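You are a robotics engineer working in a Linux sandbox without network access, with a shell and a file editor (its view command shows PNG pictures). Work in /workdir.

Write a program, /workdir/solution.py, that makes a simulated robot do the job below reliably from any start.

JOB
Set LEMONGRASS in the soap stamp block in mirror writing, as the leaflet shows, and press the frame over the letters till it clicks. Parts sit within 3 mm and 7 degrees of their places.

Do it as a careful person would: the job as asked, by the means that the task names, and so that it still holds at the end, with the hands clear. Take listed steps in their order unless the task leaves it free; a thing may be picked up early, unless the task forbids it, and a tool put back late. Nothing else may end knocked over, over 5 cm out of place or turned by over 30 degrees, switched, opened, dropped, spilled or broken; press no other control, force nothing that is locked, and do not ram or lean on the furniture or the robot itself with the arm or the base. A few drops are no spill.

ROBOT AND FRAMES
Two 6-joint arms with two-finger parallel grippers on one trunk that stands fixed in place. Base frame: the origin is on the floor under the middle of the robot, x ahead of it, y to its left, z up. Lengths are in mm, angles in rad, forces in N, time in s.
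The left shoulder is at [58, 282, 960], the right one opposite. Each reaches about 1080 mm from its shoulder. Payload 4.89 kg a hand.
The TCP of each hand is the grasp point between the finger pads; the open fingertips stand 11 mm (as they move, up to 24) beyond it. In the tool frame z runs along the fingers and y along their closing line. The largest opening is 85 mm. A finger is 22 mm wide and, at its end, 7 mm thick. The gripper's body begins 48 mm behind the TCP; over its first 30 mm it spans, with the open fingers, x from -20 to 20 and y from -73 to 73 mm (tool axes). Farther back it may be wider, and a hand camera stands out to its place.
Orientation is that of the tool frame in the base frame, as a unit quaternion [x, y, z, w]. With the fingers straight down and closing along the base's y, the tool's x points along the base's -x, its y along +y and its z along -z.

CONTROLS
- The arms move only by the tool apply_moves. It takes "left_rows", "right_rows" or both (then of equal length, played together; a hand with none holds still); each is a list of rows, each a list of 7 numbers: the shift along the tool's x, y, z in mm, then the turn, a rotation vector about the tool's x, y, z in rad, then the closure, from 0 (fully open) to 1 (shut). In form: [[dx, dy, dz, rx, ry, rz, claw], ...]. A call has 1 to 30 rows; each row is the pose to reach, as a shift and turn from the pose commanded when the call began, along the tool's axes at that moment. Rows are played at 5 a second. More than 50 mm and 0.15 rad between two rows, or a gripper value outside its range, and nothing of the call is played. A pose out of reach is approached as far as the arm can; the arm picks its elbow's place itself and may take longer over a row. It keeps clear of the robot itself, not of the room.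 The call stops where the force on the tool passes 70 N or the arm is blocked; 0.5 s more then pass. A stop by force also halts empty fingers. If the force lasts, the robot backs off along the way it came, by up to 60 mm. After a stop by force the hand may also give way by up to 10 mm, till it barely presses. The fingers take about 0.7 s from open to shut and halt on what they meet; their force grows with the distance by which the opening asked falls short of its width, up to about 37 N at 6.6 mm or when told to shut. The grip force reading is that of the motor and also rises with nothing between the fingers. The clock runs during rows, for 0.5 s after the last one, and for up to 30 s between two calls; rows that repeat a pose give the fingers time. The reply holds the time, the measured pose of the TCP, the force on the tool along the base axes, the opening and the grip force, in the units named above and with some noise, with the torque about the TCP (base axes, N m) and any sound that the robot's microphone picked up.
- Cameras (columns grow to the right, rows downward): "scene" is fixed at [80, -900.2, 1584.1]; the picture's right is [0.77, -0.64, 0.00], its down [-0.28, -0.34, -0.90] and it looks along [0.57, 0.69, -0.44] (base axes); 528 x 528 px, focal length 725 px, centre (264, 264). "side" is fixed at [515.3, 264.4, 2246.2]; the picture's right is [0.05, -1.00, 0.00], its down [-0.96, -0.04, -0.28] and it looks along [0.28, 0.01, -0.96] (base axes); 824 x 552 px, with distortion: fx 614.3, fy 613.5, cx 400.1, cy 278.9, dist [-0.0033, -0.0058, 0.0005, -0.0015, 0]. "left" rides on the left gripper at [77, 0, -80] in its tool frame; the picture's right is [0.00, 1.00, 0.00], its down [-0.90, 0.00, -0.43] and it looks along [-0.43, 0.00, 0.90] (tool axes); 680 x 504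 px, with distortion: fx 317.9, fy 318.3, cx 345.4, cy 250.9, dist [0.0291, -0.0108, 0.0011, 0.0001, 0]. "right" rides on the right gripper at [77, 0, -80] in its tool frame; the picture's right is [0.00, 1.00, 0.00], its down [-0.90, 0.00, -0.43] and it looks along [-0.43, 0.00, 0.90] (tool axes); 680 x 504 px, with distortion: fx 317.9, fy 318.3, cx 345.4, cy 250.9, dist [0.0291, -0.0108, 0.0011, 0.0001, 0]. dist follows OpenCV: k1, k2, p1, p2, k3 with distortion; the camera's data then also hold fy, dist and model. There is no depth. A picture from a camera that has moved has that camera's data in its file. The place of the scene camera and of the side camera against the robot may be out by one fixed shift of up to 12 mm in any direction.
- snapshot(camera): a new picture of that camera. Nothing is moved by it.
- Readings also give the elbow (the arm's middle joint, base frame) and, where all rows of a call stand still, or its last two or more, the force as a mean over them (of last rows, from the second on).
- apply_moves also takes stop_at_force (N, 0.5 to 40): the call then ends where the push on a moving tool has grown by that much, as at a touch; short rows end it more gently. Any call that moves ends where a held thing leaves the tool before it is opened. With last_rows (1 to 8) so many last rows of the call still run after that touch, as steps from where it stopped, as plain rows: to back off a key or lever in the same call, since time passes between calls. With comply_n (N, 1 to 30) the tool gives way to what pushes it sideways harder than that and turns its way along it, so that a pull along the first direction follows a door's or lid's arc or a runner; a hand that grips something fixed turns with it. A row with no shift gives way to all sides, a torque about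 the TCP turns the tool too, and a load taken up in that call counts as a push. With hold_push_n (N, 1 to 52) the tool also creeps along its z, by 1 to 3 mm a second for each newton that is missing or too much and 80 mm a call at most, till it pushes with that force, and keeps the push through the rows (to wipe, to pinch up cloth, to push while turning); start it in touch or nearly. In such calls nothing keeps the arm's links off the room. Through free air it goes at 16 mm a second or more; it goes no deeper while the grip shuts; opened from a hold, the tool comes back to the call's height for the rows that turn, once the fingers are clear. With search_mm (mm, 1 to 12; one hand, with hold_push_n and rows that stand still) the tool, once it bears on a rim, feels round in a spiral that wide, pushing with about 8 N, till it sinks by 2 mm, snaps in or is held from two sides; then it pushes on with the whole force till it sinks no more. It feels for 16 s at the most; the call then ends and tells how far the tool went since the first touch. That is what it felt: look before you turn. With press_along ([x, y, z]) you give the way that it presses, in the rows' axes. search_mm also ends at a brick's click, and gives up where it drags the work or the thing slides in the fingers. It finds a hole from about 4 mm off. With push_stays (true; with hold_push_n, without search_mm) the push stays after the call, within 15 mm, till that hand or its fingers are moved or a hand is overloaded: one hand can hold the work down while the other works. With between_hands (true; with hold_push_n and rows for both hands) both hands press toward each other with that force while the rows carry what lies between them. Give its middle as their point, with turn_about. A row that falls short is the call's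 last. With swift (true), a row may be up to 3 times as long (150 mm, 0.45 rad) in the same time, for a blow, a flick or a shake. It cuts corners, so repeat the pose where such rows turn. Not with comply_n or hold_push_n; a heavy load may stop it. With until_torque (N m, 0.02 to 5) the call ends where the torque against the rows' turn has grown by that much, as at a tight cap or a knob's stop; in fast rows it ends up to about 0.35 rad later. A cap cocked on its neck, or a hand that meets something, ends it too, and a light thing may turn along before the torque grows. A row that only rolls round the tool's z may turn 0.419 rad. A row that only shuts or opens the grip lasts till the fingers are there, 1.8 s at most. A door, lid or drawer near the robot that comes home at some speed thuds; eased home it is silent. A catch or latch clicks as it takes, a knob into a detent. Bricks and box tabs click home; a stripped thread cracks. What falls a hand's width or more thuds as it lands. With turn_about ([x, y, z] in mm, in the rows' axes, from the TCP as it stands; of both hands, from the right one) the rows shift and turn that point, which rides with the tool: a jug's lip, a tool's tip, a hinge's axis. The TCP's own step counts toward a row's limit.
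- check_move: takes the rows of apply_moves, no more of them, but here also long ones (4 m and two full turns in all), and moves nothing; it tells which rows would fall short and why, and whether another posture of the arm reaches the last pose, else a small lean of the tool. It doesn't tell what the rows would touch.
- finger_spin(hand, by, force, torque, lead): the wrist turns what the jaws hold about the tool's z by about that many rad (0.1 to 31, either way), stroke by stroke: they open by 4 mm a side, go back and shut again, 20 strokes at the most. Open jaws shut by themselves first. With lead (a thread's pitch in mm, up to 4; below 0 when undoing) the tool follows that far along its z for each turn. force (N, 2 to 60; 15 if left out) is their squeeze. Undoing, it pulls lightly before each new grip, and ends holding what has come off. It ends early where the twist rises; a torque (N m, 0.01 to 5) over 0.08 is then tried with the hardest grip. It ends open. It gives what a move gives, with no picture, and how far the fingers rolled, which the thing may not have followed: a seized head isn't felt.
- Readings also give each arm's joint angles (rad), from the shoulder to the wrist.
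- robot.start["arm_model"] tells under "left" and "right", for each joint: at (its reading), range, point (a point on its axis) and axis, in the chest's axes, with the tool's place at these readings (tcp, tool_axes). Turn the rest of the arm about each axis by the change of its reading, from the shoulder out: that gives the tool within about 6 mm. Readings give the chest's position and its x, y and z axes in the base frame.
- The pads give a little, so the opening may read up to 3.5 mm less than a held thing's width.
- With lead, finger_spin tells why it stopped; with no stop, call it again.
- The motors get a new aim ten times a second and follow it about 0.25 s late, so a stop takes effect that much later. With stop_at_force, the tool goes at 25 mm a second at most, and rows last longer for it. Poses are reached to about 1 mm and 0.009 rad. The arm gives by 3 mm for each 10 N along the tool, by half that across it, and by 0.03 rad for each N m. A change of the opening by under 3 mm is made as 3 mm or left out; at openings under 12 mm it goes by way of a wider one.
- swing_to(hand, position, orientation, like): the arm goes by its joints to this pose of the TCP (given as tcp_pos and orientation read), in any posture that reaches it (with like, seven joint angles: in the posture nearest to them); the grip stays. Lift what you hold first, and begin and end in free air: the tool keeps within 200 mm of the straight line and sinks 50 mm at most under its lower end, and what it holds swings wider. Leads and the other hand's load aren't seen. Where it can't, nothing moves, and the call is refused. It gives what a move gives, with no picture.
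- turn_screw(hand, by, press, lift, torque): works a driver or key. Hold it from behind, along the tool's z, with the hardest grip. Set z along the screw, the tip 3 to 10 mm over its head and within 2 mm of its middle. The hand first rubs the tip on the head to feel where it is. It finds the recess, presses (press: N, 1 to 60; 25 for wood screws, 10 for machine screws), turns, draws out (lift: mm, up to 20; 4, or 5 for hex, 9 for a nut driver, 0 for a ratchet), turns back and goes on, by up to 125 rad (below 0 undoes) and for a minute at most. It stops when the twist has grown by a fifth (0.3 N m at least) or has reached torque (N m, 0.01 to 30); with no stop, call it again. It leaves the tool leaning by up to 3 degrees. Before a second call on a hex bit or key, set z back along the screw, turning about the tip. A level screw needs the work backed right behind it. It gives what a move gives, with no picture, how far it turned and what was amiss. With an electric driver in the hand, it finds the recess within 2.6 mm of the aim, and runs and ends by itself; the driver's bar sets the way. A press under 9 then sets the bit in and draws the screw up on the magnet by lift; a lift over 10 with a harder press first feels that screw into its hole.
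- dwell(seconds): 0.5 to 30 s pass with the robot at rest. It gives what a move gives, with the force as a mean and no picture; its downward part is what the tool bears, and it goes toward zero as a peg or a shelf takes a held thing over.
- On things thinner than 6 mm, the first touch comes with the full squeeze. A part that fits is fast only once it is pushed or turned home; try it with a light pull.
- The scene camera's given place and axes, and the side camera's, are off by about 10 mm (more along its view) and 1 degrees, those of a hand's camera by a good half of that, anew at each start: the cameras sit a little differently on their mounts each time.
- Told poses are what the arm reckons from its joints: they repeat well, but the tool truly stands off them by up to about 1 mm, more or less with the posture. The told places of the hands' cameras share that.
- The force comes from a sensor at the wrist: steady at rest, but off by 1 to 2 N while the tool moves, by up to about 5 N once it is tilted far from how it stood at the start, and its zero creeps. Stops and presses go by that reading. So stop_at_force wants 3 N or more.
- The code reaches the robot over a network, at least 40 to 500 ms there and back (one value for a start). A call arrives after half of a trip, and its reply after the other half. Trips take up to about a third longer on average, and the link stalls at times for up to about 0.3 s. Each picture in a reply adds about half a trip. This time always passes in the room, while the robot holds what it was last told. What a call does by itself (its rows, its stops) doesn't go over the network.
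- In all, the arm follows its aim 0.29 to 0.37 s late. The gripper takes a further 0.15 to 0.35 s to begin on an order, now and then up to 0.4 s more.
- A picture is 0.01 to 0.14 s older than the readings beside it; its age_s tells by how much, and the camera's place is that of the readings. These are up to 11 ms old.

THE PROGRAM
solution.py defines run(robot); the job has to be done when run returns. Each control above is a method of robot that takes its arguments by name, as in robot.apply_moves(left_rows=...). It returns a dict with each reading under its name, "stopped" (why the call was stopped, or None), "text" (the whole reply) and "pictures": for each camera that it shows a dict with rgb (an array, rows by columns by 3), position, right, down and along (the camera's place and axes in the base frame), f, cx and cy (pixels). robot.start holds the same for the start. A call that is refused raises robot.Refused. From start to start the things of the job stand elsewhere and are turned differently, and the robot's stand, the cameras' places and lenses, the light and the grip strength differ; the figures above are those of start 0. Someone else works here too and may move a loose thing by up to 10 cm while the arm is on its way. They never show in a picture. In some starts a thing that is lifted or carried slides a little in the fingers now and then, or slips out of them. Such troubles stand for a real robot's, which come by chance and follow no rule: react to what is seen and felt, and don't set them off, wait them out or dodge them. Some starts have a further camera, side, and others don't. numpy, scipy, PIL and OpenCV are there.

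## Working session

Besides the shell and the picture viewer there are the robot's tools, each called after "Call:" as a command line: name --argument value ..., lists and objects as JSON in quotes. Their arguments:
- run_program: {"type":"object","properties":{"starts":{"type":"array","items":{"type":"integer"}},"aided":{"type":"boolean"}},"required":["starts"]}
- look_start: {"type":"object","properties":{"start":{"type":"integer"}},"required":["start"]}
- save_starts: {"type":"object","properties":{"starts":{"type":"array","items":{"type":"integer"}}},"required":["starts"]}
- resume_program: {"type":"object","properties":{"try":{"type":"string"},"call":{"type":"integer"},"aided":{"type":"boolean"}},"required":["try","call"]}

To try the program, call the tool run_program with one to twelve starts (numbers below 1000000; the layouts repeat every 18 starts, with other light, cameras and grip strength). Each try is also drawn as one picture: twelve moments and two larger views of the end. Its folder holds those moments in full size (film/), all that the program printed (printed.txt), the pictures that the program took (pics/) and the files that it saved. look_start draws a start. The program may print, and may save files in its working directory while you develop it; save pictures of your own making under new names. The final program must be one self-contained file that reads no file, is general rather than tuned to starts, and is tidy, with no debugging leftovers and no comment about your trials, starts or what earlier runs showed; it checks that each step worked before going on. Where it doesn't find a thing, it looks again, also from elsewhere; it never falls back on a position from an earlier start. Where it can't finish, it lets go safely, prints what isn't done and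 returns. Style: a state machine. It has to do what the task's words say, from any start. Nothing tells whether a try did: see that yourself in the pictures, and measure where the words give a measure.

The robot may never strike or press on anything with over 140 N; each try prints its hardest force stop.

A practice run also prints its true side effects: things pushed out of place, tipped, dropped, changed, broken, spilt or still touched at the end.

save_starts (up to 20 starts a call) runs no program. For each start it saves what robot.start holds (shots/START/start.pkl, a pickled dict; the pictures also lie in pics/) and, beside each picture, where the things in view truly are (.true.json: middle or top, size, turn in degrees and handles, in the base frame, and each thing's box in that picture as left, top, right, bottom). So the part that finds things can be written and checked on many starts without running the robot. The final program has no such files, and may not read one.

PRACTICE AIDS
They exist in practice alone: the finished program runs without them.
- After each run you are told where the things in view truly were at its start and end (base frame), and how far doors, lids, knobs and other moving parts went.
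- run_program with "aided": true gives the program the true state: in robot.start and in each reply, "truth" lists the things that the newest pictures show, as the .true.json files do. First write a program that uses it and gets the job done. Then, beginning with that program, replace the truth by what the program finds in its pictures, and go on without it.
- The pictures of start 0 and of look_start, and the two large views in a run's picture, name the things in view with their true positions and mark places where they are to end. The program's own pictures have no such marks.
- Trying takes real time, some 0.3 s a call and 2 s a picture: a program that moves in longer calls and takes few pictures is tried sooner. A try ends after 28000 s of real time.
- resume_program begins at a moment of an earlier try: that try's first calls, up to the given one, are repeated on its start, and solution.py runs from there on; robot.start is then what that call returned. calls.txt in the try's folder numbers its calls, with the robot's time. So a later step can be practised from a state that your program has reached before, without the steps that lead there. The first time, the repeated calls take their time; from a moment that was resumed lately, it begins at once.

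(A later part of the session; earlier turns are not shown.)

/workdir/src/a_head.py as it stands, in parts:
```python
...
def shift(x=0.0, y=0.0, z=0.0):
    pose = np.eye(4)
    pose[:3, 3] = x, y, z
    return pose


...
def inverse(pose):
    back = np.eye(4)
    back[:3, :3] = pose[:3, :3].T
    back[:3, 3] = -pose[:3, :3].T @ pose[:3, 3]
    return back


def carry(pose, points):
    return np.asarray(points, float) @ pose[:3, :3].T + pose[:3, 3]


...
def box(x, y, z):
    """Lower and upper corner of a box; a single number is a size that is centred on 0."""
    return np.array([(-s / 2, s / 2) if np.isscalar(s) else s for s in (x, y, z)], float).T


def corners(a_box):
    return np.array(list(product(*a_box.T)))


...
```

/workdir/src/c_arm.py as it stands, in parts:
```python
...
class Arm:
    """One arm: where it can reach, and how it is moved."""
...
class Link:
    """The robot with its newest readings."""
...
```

Call:
run_program --starts '[0,1,2,3,4,5,6,7,11,12,14,15]' --aided true

```text
start 0: the program ran to its end; ended at 26 s after 12 calls; force stops 0; side effects: none; picture: runs/006_start0/film.png
truly, at the start (base frame, mm): soap stamp block middle [793.0, -6.0, 910.0], turned -87.0 degrees; letter l middle [876.0, -292.0, 907.0], turned 180.0 degrees; letter e middle [807.0, 224.0, 924.0], turned 94.0 degrees; letter m middle [766.0, 136.0, 911.0], turned 104.0 degrees; letter o middle [810.0, 179.0, 924.0], turned -86.0 degrees; letter n middle [773.0, -309.0, 907.0], turned -57.0 degrees; letter g middle [652.0, -90.0, 911.0], turned 79.0 degrees; letter r middle [748.0, 265.0, 924.0], turned -86.0 degrees; letter a middle [752.0, -150.0, 924.0], turned -90.0 degrees; letter s middle [751.0, 220.0, 924.0], turned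 -86.0 degrees; letter s middle [808.0, -195.0, 924.0], turned -90.0 degrees; stamp frame middle [694.0, 22.0, 910.0], turned -98.0 degrees; brown letter holder middle [779.0, 222.0, 909.0], turned -86.0 degrees; letter t middle [803.0, 269.0, 924.0], turned -86.0 degrees; letter p middle [752.0, -240.0, 924.0], turned -90.0 degrees; narrow white tray middle [694.0, 22.0, 903.0], turned -98.0 degrees
truly, at the end (base frame, mm): soap stamp block middle [793.0, -6.0, 910.0], turned -87.0 degrees; letter l middle [876.0, -292.0, 907.0], turned 180.0 degrees; letter e middle [807.0, 224.0, 924.0], turned 94.0 degrees; letter m middle [766.0, 136.0, 911.0], turned 104.0 degrees; letter o middle [810.0, 179.0, 924.0], turned -86.0 degrees; letter n middle [773.0, -309.0, 907.0], turned -57.0 degrees; letter g middle [652.0, -90.0, 911.0], turned 79.0 degrees; letter r middle [748.0, 265.0, 924.0], turned -86.0 degrees; letter a middle [752.0, -150.0, 924.0], turned -90.0 degrees; letter s middle [751.0, 220.0, 924.0], turned -86.0 degrees; letter s middle [808.0, -195.0, 924.0], turned -90.0 degrees; stamp frame middle [694.0, 22.0, 910.0], turned -98.0 degrees
[0] [ 0.015 -0.152  1.683  1.533  1.571  0.015] [0.014, -0.152, 0.0, 1.684, 1.532, 1.571, 0.014] 1.2954778526277945e-14
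[1] [ 0.326 -0.071  1.503  1.431  1.571  0.32 ] [0.326, -0.072, 0.0, 1.503, 1.433, 1.571, 0.321] 7.046917941668345e-15
cpu 0.713756015

start 1: the program ran to its end; ended at 26 s after 12 calls; force stops 0; side effects: none; picture: runs/006_start1/film.png
truly, at the start (base frame, mm): soap stamp block middle [784.0, -49.0, 910.0], turned -99.0 degrees; letter l middle [748.0, -240.0, 924.0], turned -91.0 degrees; letter e middle [679.0, 183.0, 907.0], turned -33.0 degrees; letter m middle [752.0, 120.0, 924.0], turned -90.0 degrees; letter o middle [808.0, 120.0, 924.0], turned -90.0 degrees; letter n middle [803.0, -286.0, 924.0], turned -91.0 degrees; letter g middle [805.0, -196.0, 924.0], turned 89.0 degrees; letter r middle [722.0, 287.0, 907.0], turned -35.0 degrees; letter a middle [784.0, -354.0, 907.0], turned -23.0 degrees; letter s middle [752.0, 165.0, 924.0], turned -90.0 degrees; letter s middle [804.0, -241.0, 924.0], turned -91.0 degrees; stamp frame middle [664.0, -16.0, 910.0], turned -89.0 degrees; letter t middle [808.0, 210.0, 924.0], turned -90.0 degrees; letter p middle [747.0, -285.0, 924.0], turned -91.0 degrees; brown letter holder middle [780.0, 165.0, 909.0], turned -90.0 degrees; narrow white tray middle [664.0, -16.0, 903.0], turned -89.0 degrees
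truly, at the end (base frame, mm): soap stamp block middle [784.0, -49.0, 910.0], turned -99.0 degrees; letter l middle [748.0, -240.0, 924.0], turned -91.0 degrees; letter e middle [679.0, 183.0, 907.0], turned -33.0 degrees; letter m middle [752.0, 120.0, 924.0], turned -90.0 degrees; letter o middle [808.0, 120.0, 924.0], turned -90.0 degrees; letter n middle [803.0, -286.0, 924.0], turned -91.0 degrees; letter g middle [805.0, -196.0, 924.0], turned 89.0 degrees; letter r middle [722.0, 287.0, 907.0], turned -35.0 degrees; letter a middle [784.0, -354.0, 907.0], turned -23.0 degrees; letter s middle [752.0, 165.0, 924.0], turned -90.0 degrees; letter s middle [804.0, -241.0, 924.0], turned -91.0 degrees; stamp frame middle [664.0, -16.0, 910.0], turned -89.0 degrees; letter p middle [747.0, -285.0, 924.0], turned -91.0 degrees
[0] [-0.04   0.052  1.469  1.521  1.571 -0.04 ] [-0.04, 0.052, 0.0, 1.47, 1.522, 1.571, -0.04] 7.016709298534876e-15
[1] [0.18  0.013 1.454 1.467 1.571 0.18 ] [0.18, 0.012, 0.0, 1.454, 1.466, 1.571, 0.18] 7.016709298534876e-15
cpu 0.660836466

start 2: the program ran to its end; ended at 24 s after 12 calls; force stops 0; side effects: none; picture: runs/006_start2/film.png
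truly, at the start (base frame, mm): soap stamp block middle [732.0, -40.0, 910.0], turned -91.0 degrees; letter l middle [642.0, -350.0, 911.0], turned -46.0 degrees; letter e middle [758.0, 165.0, 924.0], turned 90.0 degrees; letter m middle [702.0, 120.0, 924.0], turned -90.0 degrees; letter o middle [733.0, 84.0, 914.0], turned 90.0 degrees; letter n middle [759.0, -351.0, 907.0], turned -117.0 degrees; letter g middle [758.0, -200.0, 924.0], turned 90.0 degrees; letter r middle [702.0, 210.0, 924.0], turned -90.0 degrees; letter a middle [631.0, -188.0, 907.0], turned -108.0 degrees; letter s middle [750.0, 291.0, 907.0], turned 20.0 degrees; letter s middle [758.0, -245.0, 924.0], turned -90.0 degrees; stamp frame middle [613.0, -5.0, 910.0], turned -84.0 degrees; letter p middle [702.0, -290.0, 924.0], turned -90.0 degrees; beige letter holder middle [730.0, -245.0, 909.0], turned -90.0 degrees; narrow white tray middle [613.0, -5.0, 903.0], turned -84.0 degrees; letter t middle [758.0, 210.0, 924.0], turned -90.0 degrees
truly, at the end (base frame, mm): soap stamp block middle [732.0, -40.0, 910.0], turned -91.0 degrees; letter l middle [642.0, -350.0, 911.0], turned -46.0 degrees; letter e middle [758.0, 165.0, 924.0], turned 90.0 degrees; letter m middle [702.0, 120.0, 924.0], turned -90.0 degrees; letter o middle [733.0, 84.0, 914.0], turned 90.0 degrees; letter n middle [759.0, -351.0, 907.0], turned -117.0 degrees; letter g middle [758.0, -200.0, 924.0], turned 90.0 degrees; letter r middle [702.0, 210.0, 924.0], turned -90.0 degrees; letter a middle [631.0, -188.0, 907.0], turned -108.0 degrees; letter s middle [750.0, 291.0, 907.0], turned 20.0 degrees; letter s middle [758.0, -245.0, 924.0], turned -90.0 degrees; stamp frame middle [613.0, -5.0, 910.0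], turned -84.0 degrees; letter p middle [702.0, -290.0, 924.0], turned -90.0 degrees
[0] [ 0.111 -0.039  1.389  1.353  1.571  0.111] [0.112, -0.038, 0.0, 1.388, 1.351, 1.571, 0.112] 1.2644994566079576e-14
[1] [0.182 0.022 1.392 1.416 1.569 0.182] [0.182, 0.021, 0.0, 1.391, 1.415, 1.571, 0.183] 5.515983798815648e-15
cpu 0.620142133

start 3: the program ran to its end; ended at 27 s after 12 calls; force stops 0; side effects: none; picture: runs/006_start3/film.png
truly, at the start (base frame, mm): soap stamp block middle [831.0, -106.0, 910.0], turned -96.0 degrees; letter l middle [792.0, -313.0, 924.0], turned -93.0 degrees; letter e middle [896.0, 202.0, 911.0], turned 98.0 degrees; letter m middle [820.0, 18.0, 911.0], turned -14.0 degrees; letter o middle [854.0, 71.0, 924.0], turned -89.0 degrees; letter n middle [845.0, -361.0, 924.0], turned -93.0 degrees; letter g middle [850.0, -271.0, 924.0], turned 87.0 degrees; letter r middle [797.0, 160.0, 924.0], turned -90.0 degrees; letter a middle [794.0, -268.0, 924.0], turned -93.0 degrees; letter s middle [797.0, 115.0, 924.0], turned -90.0 degrees; letter s middle [847.0, -316.0, 924.0], turned -93.0 degrees; stamp frame middle [729.0, -85.0, 910.0], turned -85.0 degrees; letter p middle [789.0, -358.0, 924.0], turned -93.0 degrees; narrow white tray middle [729.0, -85.0, 903.0], turned -85.0 degrees; beige letter holder middle [819.0, -314.0, 909.0], turned -93.0 degrees
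truly, at the end (base frame, mm): soap stamp block middle [831.0, -106.0, 910.0], turned -96.0 degrees; letter l middle [792.0, -313.0, 924.0], turned -93.0 degrees; letter e middle [896.0, 202.0, 911.0], turned 98.0 degrees; letter m middle [820.0, 18.0, 911.0], turned -14.0 degrees; letter o middle [854.0, 71.0, 924.0], turned -89.0 degrees; letter n middle [845.0, -361.0, 924.0], turned -93.0 degrees; letter g middle [850.0, -271.0, 924.0], turned 87.0 degrees; letter r middle [797.0, 160.0, 924.0], turned -90.0 degrees; letter a middle [794.0, -268.0, 924.0], turned -93.0 degrees; letter s middle [797.0, 115.0, 924.0], turned -90.0 degrees; letter s middle [847.0, -316.0, 924.0], turned -93.0 degrees; stamp frame middle [729.0, -85.0, 910.0], turned -85.0 degrees
[0] [ 0.304 -0.075  1.392  1.317  1.571  0.302] [0.304, -0.075, 0.0, 1.393, 1.318, 1.571, 0.304] 7.599904566547885e-15
[1] [ 0.058 -0.099  1.511  1.412  1.571  0.058] [0.058, -0.099, 0.0, 1.511, 1.412, 1.571, 0.059] 7.061543301965437e-15
cpu 0.554269036

start 4: the program ran to its end; ended at 25 s after 12 calls; force stops 0; side effects: none; picture: runs/006_start4/film.png
truly, at the start (base frame, mm): soap stamp block middle [786.0, 49.0, 910.0], turned -84.0 degrees; letter l middle [752.0, -145.0, 924.0], turned -90.0 degrees; letter e middle [698.0, 267.0, 911.0], turned -87.0 degrees; letter m middle [753.0, 228.0, 924.0], turned -94.0 degrees; letter o middle [809.0, 224.0, 924.0], turned -94.0 degrees; letter n middle [840.0, -267.0, 907.0], turned 90.0 degrees; letter g middle [808.0, -100.0, 924.0], turned 90.0 degrees; letter r middle [882.0, 321.0, 907.0], turned 179.0 degrees; letter a middle [752.0, -100.0, 924.0], turned -90.0 degrees; letter s middle [756.0, 273.0, 924.0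], turned -94.0 degrees; letter s middle [673.0, -178.0, 907.0], turned -49.0 degrees; stamp frame middle [681.0, 75.0, 910.0], turned -87.0 degrees; letter t middle [815.0, 314.0, 924.0], turned -94.0 degrees; brown letter holder middle [784.0, 271.0, 909.0], turned -94.0 degrees; narrow white tray middle [681.0, 75.0, 903.0], turned -87.0 degrees; letter p middle [752.0, -190.0, 924.0], turned -90.0 degrees
truly, at the end (base frame, mm): soap stamp block middle [786.0, 49.0, 910.0], turned -84.0 degrees; letter l middle [752.0, -145.0, 924.0], turned -90.0 degrees; letter e middle [698.0, 267.0, 911.0], turned -87.0 degrees; letter m middle [753.0, 228.0, 924.0], turned -94.0 degrees; letter o middle [809.0, 224.0, 924.0], turned -94.0 degrees; letter n middle [840.0, -267.0, 907.0], turned 90.0 degrees; letter g middle [808.0, -100.0, 924.0], turned 90.0 degrees; letter r middle [882.0, 321.0, 907.0], turned 179.0 degrees; letter a middle [752.0, -100.0, 924.0], turned -90.0 degrees; letter s middle [756.0, 273.0, 924.0], turned -94.0 degrees; letter s middle [673.0, -178.0, 907.0], turned -49.0 degrees; stamp frame middle [681.0, 75.0, 910.0], turned -87.0 degrees
[0] [-0.209  0.016  1.514  1.53   1.571 -0.209] [-0.209, 0.016, 0.0, 1.515, 1.531, 1.571, -0.209] 7.016709298534876e-15
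[1] [0.421 0.031 1.461 1.493 1.572 0.421] [0.421, 0.031, 0.0, 1.461, 1.492, 1.571, 0.421] 1.2386506944037064e-14
cpu 0.604903394

start 5: the program ran to its end; ended at 25 s after 12 calls; force stops 0; side effects: none; picture: runs/006_start5/film.png
truly, at the start (base frame, mm): soap stamp block middle [837.0, -101.0, 910.0], turned -98.0 degrees; letter l middle [875.0, -400.0, 907.0], turned 86.0 degrees; letter e middle [843.0, 117.0, 924.0], turned 84.0 degrees; letter m middle [783.0, 77.0, 924.0], turned -96.0 degrees; letter o middle [839.0, 72.0, 924.0], turned -96.0 degrees; letter n middle [858.0, -340.0, 924.0], turned -90.0 degrees; letter g middle [858.0, -250.0, 924.0], turned 90.0 degrees; letter r middle [792.0, 167.0, 924.0], turned -96.0 degrees; letter a middle [802.0, -250.0, 924.0], turned -90.0 degrees; letter s middle [870.0, 237.0, 907.0], turned -7.0 degrees; letter s middle [729.0, -353.0, 907.0], turned 28.0 degrees; stamp frame middle [723.0, -82.0, 910.0], turned -84.0 degrees
truly, at the end (base frame, mm): soap stamp block middle [837.0, -101.0, 910.0], turned -98.0 degrees; letter l middle [875.0, -400.0, 907.0], turned 86.0 degrees; letter e middle [843.0, 117.0, 924.0], turned 84.0 degrees; letter m middle [783.0, 77.0, 924.0], turned -96.0 degrees; letter o middle [839.0, 72.0, 924.0], turned -96.0 degrees; letter n middle [858.0, -340.0, 924.0], turned -90.0 degrees; letter g middle [858.0, -250.0, 924.0], turned 90.0 degrees; letter r middle [792.0, 167.0, 924.0], turned -96.0 degrees; letter a middle [802.0, -250.0, 924.0], turned -90.0 degrees; letter s middle [870.0, 237.0, 907.0], turned -7.0 degrees; letter s middle [729.0, -353.0, 907.0], turned 28.0 degrees; stamp frame middle [723.0, -82.0, 910.0],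 turned -84.0 degrees
[0] [ 0.287 -0.108  1.496  1.388  1.571  0.287] [0.286, -0.108, 0.0, 1.496, 1.388, 1.571, 0.286] 7.016709298534876e-15
[1] [ 0.222 -0.161  1.459  1.299  1.571  0.224] [0.222, -0.161, 0.0, 1.459, 1.299, 1.571, 0.223] 7.443786134056341e-15
cpu 0.578834127

start 6: the program ran to its end; ended at 24 s after 12 calls; force stops 0; side effects: none; picture: runs/006_start6/film.png
truly, at the start (base frame, mm): soap stamp block middle [783.0, 18.0, 910.0], turned 83.0 degrees; letter l middle [764.0, -107.0, 907.0], turned -147.0 degrees; letter e middle [808.0, 215.0, 924.0], turned 90.0 degrees; letter m middle [752.0, 170.0, 924.0], turned -90.0 degrees; letter o middle [808.0, 170.0, 924.0], turned -90.0 degrees; letter n middle [795.0, -240.0, 924.0], turned -81.0 degrees; letter g middle [781.0, -151.0, 924.0], turned 99.0 degrees; letter r middle [697.0, 324.0, 911.0], turned 34.0 degrees; letter a middle [725.0, -160.0, 924.0], turned -81.0 degrees; letter s middle [752.0, 215.0, 924.0], turned -90.0 degrees; letter s middle [788.0, -196.0, 924.0], turned -81.0 degrees; stamp frame middle [660.0, 9.0, 910.0], turned -90.0 degrees; letter p middle [740.0, -249.0, 924.0], turned -81.0 degrees; narrow white tray middle [660.0, 9.0, 903.0], turned -90.0 degrees; beige letter holder middle [760.0, -200.0, 909.0], turned -81.0 degrees; brown letter holder middle [780.0, 215.0, 909.0], turned -90.0 degrees
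truly, at the end (base frame, mm): soap stamp block middle [783.0, 18.0, 910.0], turned 83.0 degrees; letter l middle [764.0, -107.0, 907.0], turned -147.0 degrees; letter e middle [808.0, 215.0, 924.0], turned 90.0 degrees; letter m middle [752.0, 170.0, 924.0], turned -90.0 degrees; letter o middle [808.0, 170.0, 924.0], turned -90.0 degrees; letter n middle [795.0, -240.0, 924.0], turned -81.0 degrees; letter g middle [781.0, -151.0, 924.0], turned 99.0 degrees; letter r middle [697.0, 324.0, 911.0], turned 34.0 degrees; letter a middle [725.0, -160.0, 924.0], turned -81.0 degrees; letter s middle [752.0, 215.0, 924.0], turned -90.0 degrees; letter s middle [788.0, -196.0, 924.0], turned -81.0 degrees; stamp frame middle [660.0, 9.0, 910.0], turned -90.0 degrees; letter p middle [740.0, -249.0, 924.0], turned -81.0 degrees
[0] [0.172 0.004 1.471 1.474 1.575 0.17 ] [0.171, 0.003, 0.0, 1.471, 1.475, 1.574, 0.169] 8.397559020460103e-15
[1] [0.241 0.075 1.441 1.515 1.571 0.241] [0.241, 0.075, 0.0, 1.44, 1.513, 1.571, 0.241] 7.016709298534875e-15
cpu 0.630121377

start 7: the program ran to its end; ended at 24 s after 12 calls; force stops 0; side effects: none; picture: runs/006_start7/film.png
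truly, at the start (base frame, mm): soap stamp block middle [788.0, 2.0, 910.0], turned -86.0 degrees; letter l middle [719.0, -274.0, 914.0], turned 42.0 degrees; letter e middle [808.0, 215.0, 924.0], turned 90.0 degrees; letter m middle [739.0, 111.0, 907.0], turned 89.0 degrees; letter o middle [808.0, 170.0, 924.0], turned -90.0 degrees; letter n middle [871.0, -242.0, 907.0], turned 4.0 degrees; letter g middle [808.0, -150.0, 924.0], turned 90.0 degrees; letter r middle [752.0, 260.0, 924.0], turned -90.0 degrees; letter a middle [752.0, -150.0, 924.0], turned -90.0 degrees; letter s middle [684.0, 190.0, 907.0], turned 79.0 degrees; letter s middle [808.0, -195.0, 924.0], turned -90.0 degrees; stamp frame middle [684.0, 4.0, 910.0], turned -93.0 degrees; letter p middle [752.0, -240.0, 924.0], turned -90.0 degrees; letter t middle [808.0, 260.0, 924.0], turned -90.0 degrees; brown letter holder middle [780.0, 215.0, 909.0], turned -90.0 degrees; beige letter holder middle [780.0, -195.0, 909.0], turned -90.0 degrees
truly, at the end (base frame, mm): soap stamp block middle [788.0, 2.0, 910.0], turned -86.0 degrees; letter l middle [719.0, -274.0, 914.0], turned 42.0 degrees; letter e middle [808.0, 215.0, 924.0], turned 90.0 degrees; letter m middle [739.0, 111.0, 907.0], turned 89.0 degrees; letter o middle [808.0, 170.0, 924.0], turned -90.0 degrees; letter n middle [871.0, -242.0, 907.0], turned 4.0 degrees; letter g middle [808.0, -150.0, 924.0], turned 90.0 degrees; letter r middle [752.0, 260.0, 924.0], turned -90.0 degrees; letter a middle [752.0, -150.0, 924.0], turned -90.0 degrees; letter s middle [684.0, 190.0, 907.0], turned 79.0 degrees; letter s middle [808.0, -195.0, 924.0], turned -90.0 degrees; stamp frame middle [684.0, 4.0, 910.0], turned -93.0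 degrees
[0] [-0.041  0.074  1.396  1.47   1.571 -0.041] [-0.042, 0.073, 0.0, 1.396, 1.471, 1.571, -0.042] 7.016709298534876e-15
[1] [ 0.157 -0.013  1.565  1.552  1.571  0.157] [0.157, -0.014, 0.0, 1.567, 1.552, 1.571, 0.157] 7.016709298534876e-15
cpu 0.631670484

start 11: the program ran to its end; ended at 23 s after 12 calls; force stops 0; side effects: none; picture: runs/006_start11/film.png
truly, at the start (base frame, mm): soap stamp block middle [850.0, 10.0, 910.0], turned -90.0 degrees; letter l middle [802.0, -195.0, 924.0], turned -90.0 degrees; letter e middle [797.0, 136.0, 914.0], turned -90.0 degrees; letter m middle [765.0, 137.0, 914.0], turned 74.0 degrees; letter o middle [728.0, 222.0, 907.0], turned 121.0 degrees; letter n middle [805.0, -91.0, 907.0], turned 37.0 degrees; letter g middle [858.0, -150.0, 924.0], turned 90.0 degrees; letter r middle [802.0, 260.0, 924.0], turned -90.0 degrees; letter a middle [814.0, -315.0, 907.0], turned -129.0 degrees; letter s middle [802.0, 215.0, 924.0], turned -90.0 degrees; letter s middle [855.0, -109.0, 911.0], turned 36.0 degrees; stamp frame middle [718.0, -12.0, 910.0], turned -91.0 degrees; narrow white tray middle [718.0, -12.0, 903.0], turned -91.0 degrees; letter p middle [802.0, -240.0, 924.0], turned -90.0 degrees; beige letter holder middle [830.0, -195.0, 909.0], turned -90.0 degrees; brown letter holder middle [830.0, 215.0, 909.0], turned -90.0 degrees
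truly, at the end (base frame, mm): soap stamp block middle [850.0, 10.0, 910.0], turned -90.0 degrees; letter l middle [802.0, -195.0, 924.0], turned -90.0 degrees; letter e middle [797.0, 136.0, 914.0], turned -90.0 degrees; letter m middle [765.0, 137.0, 914.0], turned 74.0 degrees; letter o middle [728.0, 222.0, 907.0], turned 121.0 degrees; letter n middle [805.0, -91.0, 907.0], turned 37.0 degrees; letter g middle [858.0, -150.0, 924.0], turned 90.0 degrees; letter r middle [802.0, 260.0, 924.0], turned -90.0 degrees; letter a middle [814.0, -315.0, 907.0], turned -129.0 degrees; letter s middle [802.0, 215.0, 924.0], turned -90.0 degrees; letter s middle [855.0, -109.0, 911.0], turned 36.0 degrees; stamp frame middle [718.0, -12.0, 910.0], turned -91.0 degrees
[0] [ 0.02  -0.144  1.665  1.521  1.571  0.02 ] [0.021, -0.145, 0.0, 1.665, 1.52, 1.571, 0.021] 7.016709298534876e-15
[1] [0.215 0.048 1.447 1.495 1.571 0.215] [0.215, 0.047, 0.0, 1.449, 1.496, 1.571, 0.215] 7.016709298534875e-15
cpu 0.635418291

start 12: the program ran to its end; ended at 24 s after 12 calls; force stops 0; side effects: none; picture: runs/006_start12/film.png
truly, at the start (base frame, mm): soap stamp block middle [837.0, -53.0, 910.0], turned -82.0 degrees; letter l middle [802.0, -245.0, 924.0], turned -90.0 degrees; letter e middle [765.0, 194.0, 911.0], turned 177.0 degrees; letter m middle [802.0, 120.0, 924.0], turned -90.0 degrees; letter o middle [858.0, 120.0, 924.0], turned -90.0 degrees; letter n middle [858.0, -290.0, 924.0], turned -90.0 degrees; letter g middle [733.0, -232.0, 907.0], turned -146.0 degrees; letter r middle [876.0, 272.0, 907.0], turned 52.0 degrees; letter a middle [802.0, -200.0, 924.0], turned -90.0 degrees; letter s middle [850.0, 68.0, 907.0], turned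 -135.0 degrees; letter s middle [866.0, -400.0, 911.0], turned -22.0 degrees; stamp frame middle [735.0, -37.0, 910.0], turned -88.0 degrees; brown letter holder middle [830.0, 165.0, 909.0], turned -90.0 degrees; letter t middle [858.0, 210.0, 924.0], turned -90.0 degrees; narrow white tray middle [735.0, -37.0, 903.0], turned -88.0 degrees; letter p middle [802.0, -290.0, 924.0], turned -90.0 degrees
truly, at the end (base frame, mm): soap stamp block middle [837.0, -53.0, 910.0], turned -82.0 degrees; letter l middle [802.0, -245.0, 924.0], turned -90.0 degrees; letter e middle [765.0, 194.0, 911.0], turned 177.0 degrees; letter m middle [802.0, 120.0, 924.0], turned -90.0 degrees; letter o middle [858.0, 120.0, 924.0], turned -90.0 degrees; letter n middle [858.0, -290.0, 924.0], turned -90.0 degrees; letter g middle [733.0, -232.0, 907.0], turned -146.0 degrees; letter r middle [876.0, 272.0, 907.0], turned 52.0 degrees; letter a middle [802.0, -200.0, 924.0], turned -90.0 degrees; letter s middle [850.0, 68.0, 907.0], turned -135.0 degrees; letter s middle [866.0, -400.0, 911.0], turned -22.0 degrees; stamp frame middle [735.0, -37.0, 910.0], turned -88.0 degrees
[0] [0.176 0.012 1.454 1.466 1.571 0.176] [0.176, 0.012, 0.0, 1.454, 1.466, 1.571, 0.176] 7.016709298534876e-15
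[1] [ 0.034 -0.101  1.405  1.304  1.571  0.034] [0.035, -0.101, 0.0, 1.405, 1.304, 1.571, 0.035] 7.016709298534876e-15
cpu 0.61406583

start 14: the program ran to its end; ended at 27 s after 12 calls; force stops 0; side effects: none; picture: runs/006_start14/film.png
truly, at the start (base frame, mm): soap stamp block middle [699.0, -53.0, 910.0], turned -92.0 degrees; letter l middle [643.0, -270.0, 924.0], turned -87.0 degrees; letter e middle [707.0, 169.0, 924.0], turned 87.0 degrees; letter m middle [588.0, 69.0, 911.0], turned 133.0 degrees; letter o middle [705.0, 124.0, 924.0], turned -93.0 degrees; letter n middle [782.0, -317.0, 911.0], turned -93.0 degrees; letter g middle [697.0, -222.0, 924.0], turned 93.0 degrees; letter r middle [654.0, 217.0, 924.0], turned -93.0 degrees; letter a middle [641.0, -225.0, 924.0], turned -87.0 degrees; letter s middle [651.0, 172.0, 924.0], turned -93.0 degrees; letter s middle [699.0, -267.0, 924.0], turned -87.0 degrees; stamp frame middle [554.0, -99.0, 910.0], turned -89.0 degrees; narrow white tray middle [554.0, -99.0, 903.0], turned -89.0 degrees; letter p middle [646.0, -315.0, 924.0], turned -87.0 degrees; letter t middle [709.0, 214.0, 924.0], turned -93.0 degrees; brown letter holder middle [679.0, 171.0, 909.0], turned -93.0 degrees
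truly, at the end (base frame, mm): soap stamp block middle [699.0, -53.0, 910.0], turned -92.0 degrees; letter l middle [643.0, -270.0, 924.0], turned -87.0 degrees; letter e middle [707.0, 169.0, 924.0], turned 87.0 degrees; letter m middle [588.0, 69.0, 911.0], turned 133.0 degrees; letter o middle [705.0, 124.0, 924.0], turned -93.0 degrees; letter n middle [782.0, -317.0, 911.0], turned -93.0 degrees; letter g middle [697.0, -222.0, 924.0], turned 93.0 degrees; letter r middle [654.0, 217.0, 924.0], turned -93.0 degrees; letter a middle [641.0, -225.0, 924.0], turned -87.0 degrees; letter s middle [651.0, 172.0, 924.0], turned -93.0 degrees; letter s middle [699.0, -267.0, 924.0], turned -87.0 degrees; stamp frame middle [554.0, -99.0, 910.0], turned -89.0 degrees; letter p middle [646.0, -315.0, 924.0], turned -87.0 degrees; beige letter holder middle [671.0, -269.0, 909.0], turned -87.0 degrees; letter t middle [709.0, 214.0, 924.0], turned -93.0 degrees
[0] [ 0.067 -0.1    1.588  1.488  1.571  0.067] [0.066, -0.099, 0.0, 1.587, 1.489, 1.571, 0.066] 7.016709298534875e-15
[1] [0.169 0.007 1.411 1.418 1.571 0.169] [0.169, 0.009, 0.0, 1.41, 1.419, 1.571, 0.169] 7.016709298534876e-15
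cpu 0.646033408

start 15: the program ran to its end; ended at 24 s after 12 calls; force stops 0; side effects: none; picture: runs/006_start15/film.png
truly, at the start (base frame, mm): soap stamp block middle [800.0, 10.0, 910.0], turned -90.0 degrees; letter l middle [817.0, -105.0, 914.0], turned -180.0 degrees; letter e middle [845.0, 287.0, 914.0], turned -168.0 degrees; letter m middle [673.0, 244.0, 907.0], turned -176.0 degrees; letter o middle [808.0, 170.0, 924.0], turned -90.0 degrees; letter n middle [717.0, -302.0, 907.0], turned 120.0 degrees; letter g middle [808.0, -150.0, 924.0], turned 90.0 degrees; letter r middle [752.0, 260.0, 924.0], turned -90.0 degrees; letter a middle [752.0, -150.0, 924.0], turned -90.0 degrees; letter s middle [733.0, 136.0, 914.0], turned -92.0 degrees; letter s middle [683.0, -203.0, 911.0], turned -92.0 degrees; stamp frame middle [685.0, 10.0, 910.0], turned -90.0 degrees; letter p middle [752.0, -240.0, 924.0], turned -90.0 degrees; narrow white tray middle [685.0, 10.0, 903.0], turned -90.0 degrees; beige letter holder middle [780.0, -195.0, 909.0], turned -90.0 degrees; brown letter holder middle [780.0, 215.0, 909.0], turned -90.0 degrees
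truly, at the end (base frame, mm): soap stamp block middle [800.0, 10.0, 910.0], turned -90.0 degrees; letter l middle [817.0, -105.0, 914.0], turned -180.0 degrees; letter e middle [845.0, 287.0, 914.0], turned -168.0 degrees; letter m middle [673.0, 244.0, 907.0], turned -176.0 degrees; letter o middle [808.0, 170.0, 924.0], turned -90.0 degrees; letter n middle [717.0, -302.0, 907.0], turned 120.0 degrees; letter g middle [808.0, -150.0, 924.0], turned 90.0 degrees; letter r middle [752.0, 260.0, 924.0], turned -90.0 degrees; letter a middle [752.0, -150.0, 924.0], turned -90.0 degrees; letter s middle [733.0, 136.0, 914.0], turned -92.0 degrees; letter s middle [683.0, -203.0, 911.0], turned -92.0 degrees; stamp frame middle [685.0, 10.0, 910.0], turned -90.0 degrees
[0] [ 0.038 -0.114  1.502  1.388  1.571  0.038] [0.038, -0.113, 0.0, 1.503, 1.388, 1.571, 0.038] 7.016709298534876e-15
[1] [0.266 0.101 1.419 1.52  1.571 0.266] [0.265, 0.099, 0.0, 1.419, 1.52, 1.571, 0.265] 7.016709298534876e-15
cpu 0.598812299
```

```bash
cd /workdir; cat > dev/util.py <<'E'
import sys,pickle,glob,numpy as np,cv2,types,os
np.set_printoptions(precision=2,suppress=True,linewidth=170)
def lib():
    src=''.join(open(f).read() for f in sorted(glob.glob('/workdir/src/*.py')))
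    open('/tmp/lib_sol.py','w').write(src);sys.path.insert(0,'/tmp');import lib_sol;return lib_sol
def load(run):
    L=pickle.load(open(glob.glob(f'/workdir/runs/{run}')[0]+'/log.pkl','rb'))
    for n,k,r in L:
        if isinstance(r,dict):
            for p in r.get('pictures',{}).values(): p['rgb']=cv2.imdecode(p['rgb'],1)
    return L
def views(S,L):
    link=S.Link(types.SimpleNamespace(start=L[0][2]));arms={n:S.Arm(link,n) for n in('left','right')};out={}
    for i,(n,k,r) in enumerate(L):
        if n=='apply_moves': link.reading=r
        if n=='snapshot' and k['camera'] in arms: out[i]=S.View(arms[k['camera']],r['pictures'][k['camera']])
    return link,arms,out
def truth(s):
    import json
    th={}
    for f in glob.glob(f'/workdir/shots/{s%18}/pics/*.true.json'):
        for t in json.load(open(f))['things']: th[(t['name'],tuple(t['centre']))]=t
    return list(th.values())
def tile(ims,cols,out='/workdir/v/a.png'):
    ims=[(np.clip(m*170,0,255).astype(np.uint8) if m.dtype!=np.uint8 else m) for m in ims]
    ims=[np.dstack([m]*3) if m.ndim==2 else m for m in ims]
    h=max(m.shape[0] for m in ims);w=max(m.shape[1] for m in ims)
    W=np.zeros((h*((len(ims)+cols-1)//cols),w*cols,3),np.uint8)
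    for i,m in enumerate(ims): W[i//cols*h:i//cols*h+m.shape[0],i%cols*w:i%cols*w+m.shape[1]]=m
    cv2.imwrite(out,W[...,::-1])
E
cat > src/b_parts.py <<'E'
# ---------------------------------------------------------------- the hand

OPEN_WIDTH = 85.0
PAD_HALF = 11.0


def tip_length(width):
    """How far the fingertips stand beyond the TCP at this opening."""
    return -33.0 + np.sqrt(57.0 ** 2 - (width / 2 - 6.0) ** 2)


def finger_boxes(width):
    """Pad, back and knuckle of both fingers, in the tool frame."""
    tip, half = tip_length(width), width / 2
    boxes = []
    for side in (-1, 1):
        boxes += [box(2 * PAD_HALF, sorted((side * half, side * (half + 7))), (tip - 38, tip)),
                  box(18, sorted((side * (half + 6), side * (half + 14))), (tip - 42, tip - 6)),
                  box(29, sorted((side * (half + 1), side * (half + 34))), (tip - 62, tip - 38))]
    return boxes


E
cat > src/d_vision.py <<'E'
# ---------------------------------------------------------------- pictures


class View:
    """A hand camera's picture, scaled so that the table top is white, with the camera's geometry."""

    def __init__(self, arm, picture):
        self.arm, self.tool, self.width = arm, arm.pose, arm.width
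        left, _, right = np.linalg.svd(np.array([picture["right"], picture["down"], picture["along"]]).T)
        self.told = shift(*picture["position"])
        self.told[:3, :3] = left @ right
        self.focal = np.array([picture["f"], picture.get("fy", picture["f"])])
        self.centre = np.array([picture["cx"], picture["cy"]])
        self.distortion = np.array(picture.get("dist", np.zeros(5)), float)
        rgb = picture["rgb"].astype(np.float32)
        coarse = rgb[::4, ::4].reshape(-1, 3)
        grey = coarse[coarse.min(1) > 0.7 * coarse.max(1)]
        bright = grey[grey[:, 1] >= np.percentile(grey[:, 1], 55)] if len(grey) > 50 else coarse
        self.rgb = rgb / np.maximum(np.median(bright, axis=0), 1).astype(np.float32)
        self.channels = {}

    @property
    def camera(self):
        return self.told @ self.arm.camera_error

    def channel(self, name):
        """A picture that is high on the named material and low around it."""
        if name not in self.channels:
            red, green, blue = np.moveaxis(self.rgb, 2, 0)
            self.channels[name] = {
                "red": lambda: 1.5 * (red - green),
                "teal": lambda: 1.3 * (0.4 * green - red),
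                "wood": lambda: (red - blue) / (red + blue + 0.2) * 1.5,
                "black": lambda: 1 - np.maximum(red, green),
                "gold": lambda: red + green - 1.3 * blue,
            }[name]().astype(np.float32)
        return self.channels[name]

    def project(self, points):
        local = carry(inverse(self.camera), points)
        depth = np.maximum(local[..., 2], 1.0)
        x, y = np.clip(local[..., 0] / depth, -1.6, 1.6), np.clip(local[..., 1] / depth, -1.6, 1.6)
        k1, k2, p1, p2, k3 = self.distortion
        square = x * x + y * y
        gain = 1 + square * (k1 + square * (k2 + square * k3))
        bent = np.stack([x * gain + 2 * p1 * x * y + p2 * (square + 2 * x * x),
                         y * gain + 2 * p2 * x * y + p1 * (square + 2 * y * y)], -1)
        return bent * self.focal + self.centre

    def ground(self, pixels, height):
        """Where the rays through these pixels meet a level plane."""
        plain = (np.reshape(pixels, (-1, 1, 2)) - self.centre) / self.focal
        plain = cv2.undistortPoints(plain, np.eye(3), self.distortion)[:, 0]
        camera = self.camera
        rays = np.c_[plain, np.ones(len(plain))] @ camera[:3, :3].T
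        return camera[:3, 3] + rays * ((height - camera[2, 3]) / np.minimum(rays[:, 2], -0.05))[:, None]

    def open_area(self):
        """The part of the picture that the fingers leave free."""
        key = ("open", self.arm.calibrated)
        if key not in self.channels:
            area = np.ones(self.rgb.shape[:2], np.uint8)
            pieces = [corners(a_box) for a_box in finger_boxes(self.width)]
            pieces += [np.vstack([knuckle, corners(box(40, sorted((0, 72 * np.sign(knuckle[0, 1]))), (-70, -48)))])
                       for knuckle in (pieces[2], pieces[5])]
            for piece in pieces:
                pixels = self.project(carry(self.tool, piece))
                cv2.fillConvexPoly(area, cv2.convexHull(np.round(pixels).astype(np.int32)), 0)
            area[[0, -1]] = area[:, [0, -1]] = 0
            self.channels[key] = cv2.distanceTransform(area, cv2.DIST_L2, 3) - (1 if self.arm.calibrated else 20)
        return self.channels[key]

    def sees(self, points, margin=3):
        return sample(self.open_area(), self.project(points)) > margin


def sample(image, pixels):
    """Values of a picture at places between the pixels."""
    pixels = np.asarray(pixels, np.float32)
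    grid = pixels.reshape(len(pixels), -1, 2)
    if not grid.size:
        return np.zeros(pixels.shape[:-1] + image.shape[2:], np.float32)
    values = cv2.remap(image, grid, None, cv2.INTER_LINEAR, borderMode=cv2.BORDER_REPLICATE)
    return values.reshape(pixels.shape[:-1] + image.shape[2:])


E
cat > dev/s1.py <<'E'
from util import *
S=lib()
ims=[]
for s in(1,3,12):
    L=load(f'006_start{s}');link,arms,V=views(S,L)
    vs=list(V.values())
    for v in(vs[0],vs[3]):
        ims.append(v.rgb*np.where(v.open_area()>0,1,.6)[...,None])
tile(ims,2)
E
cd dev; python3 s1.py
```

```text
(no output)
```

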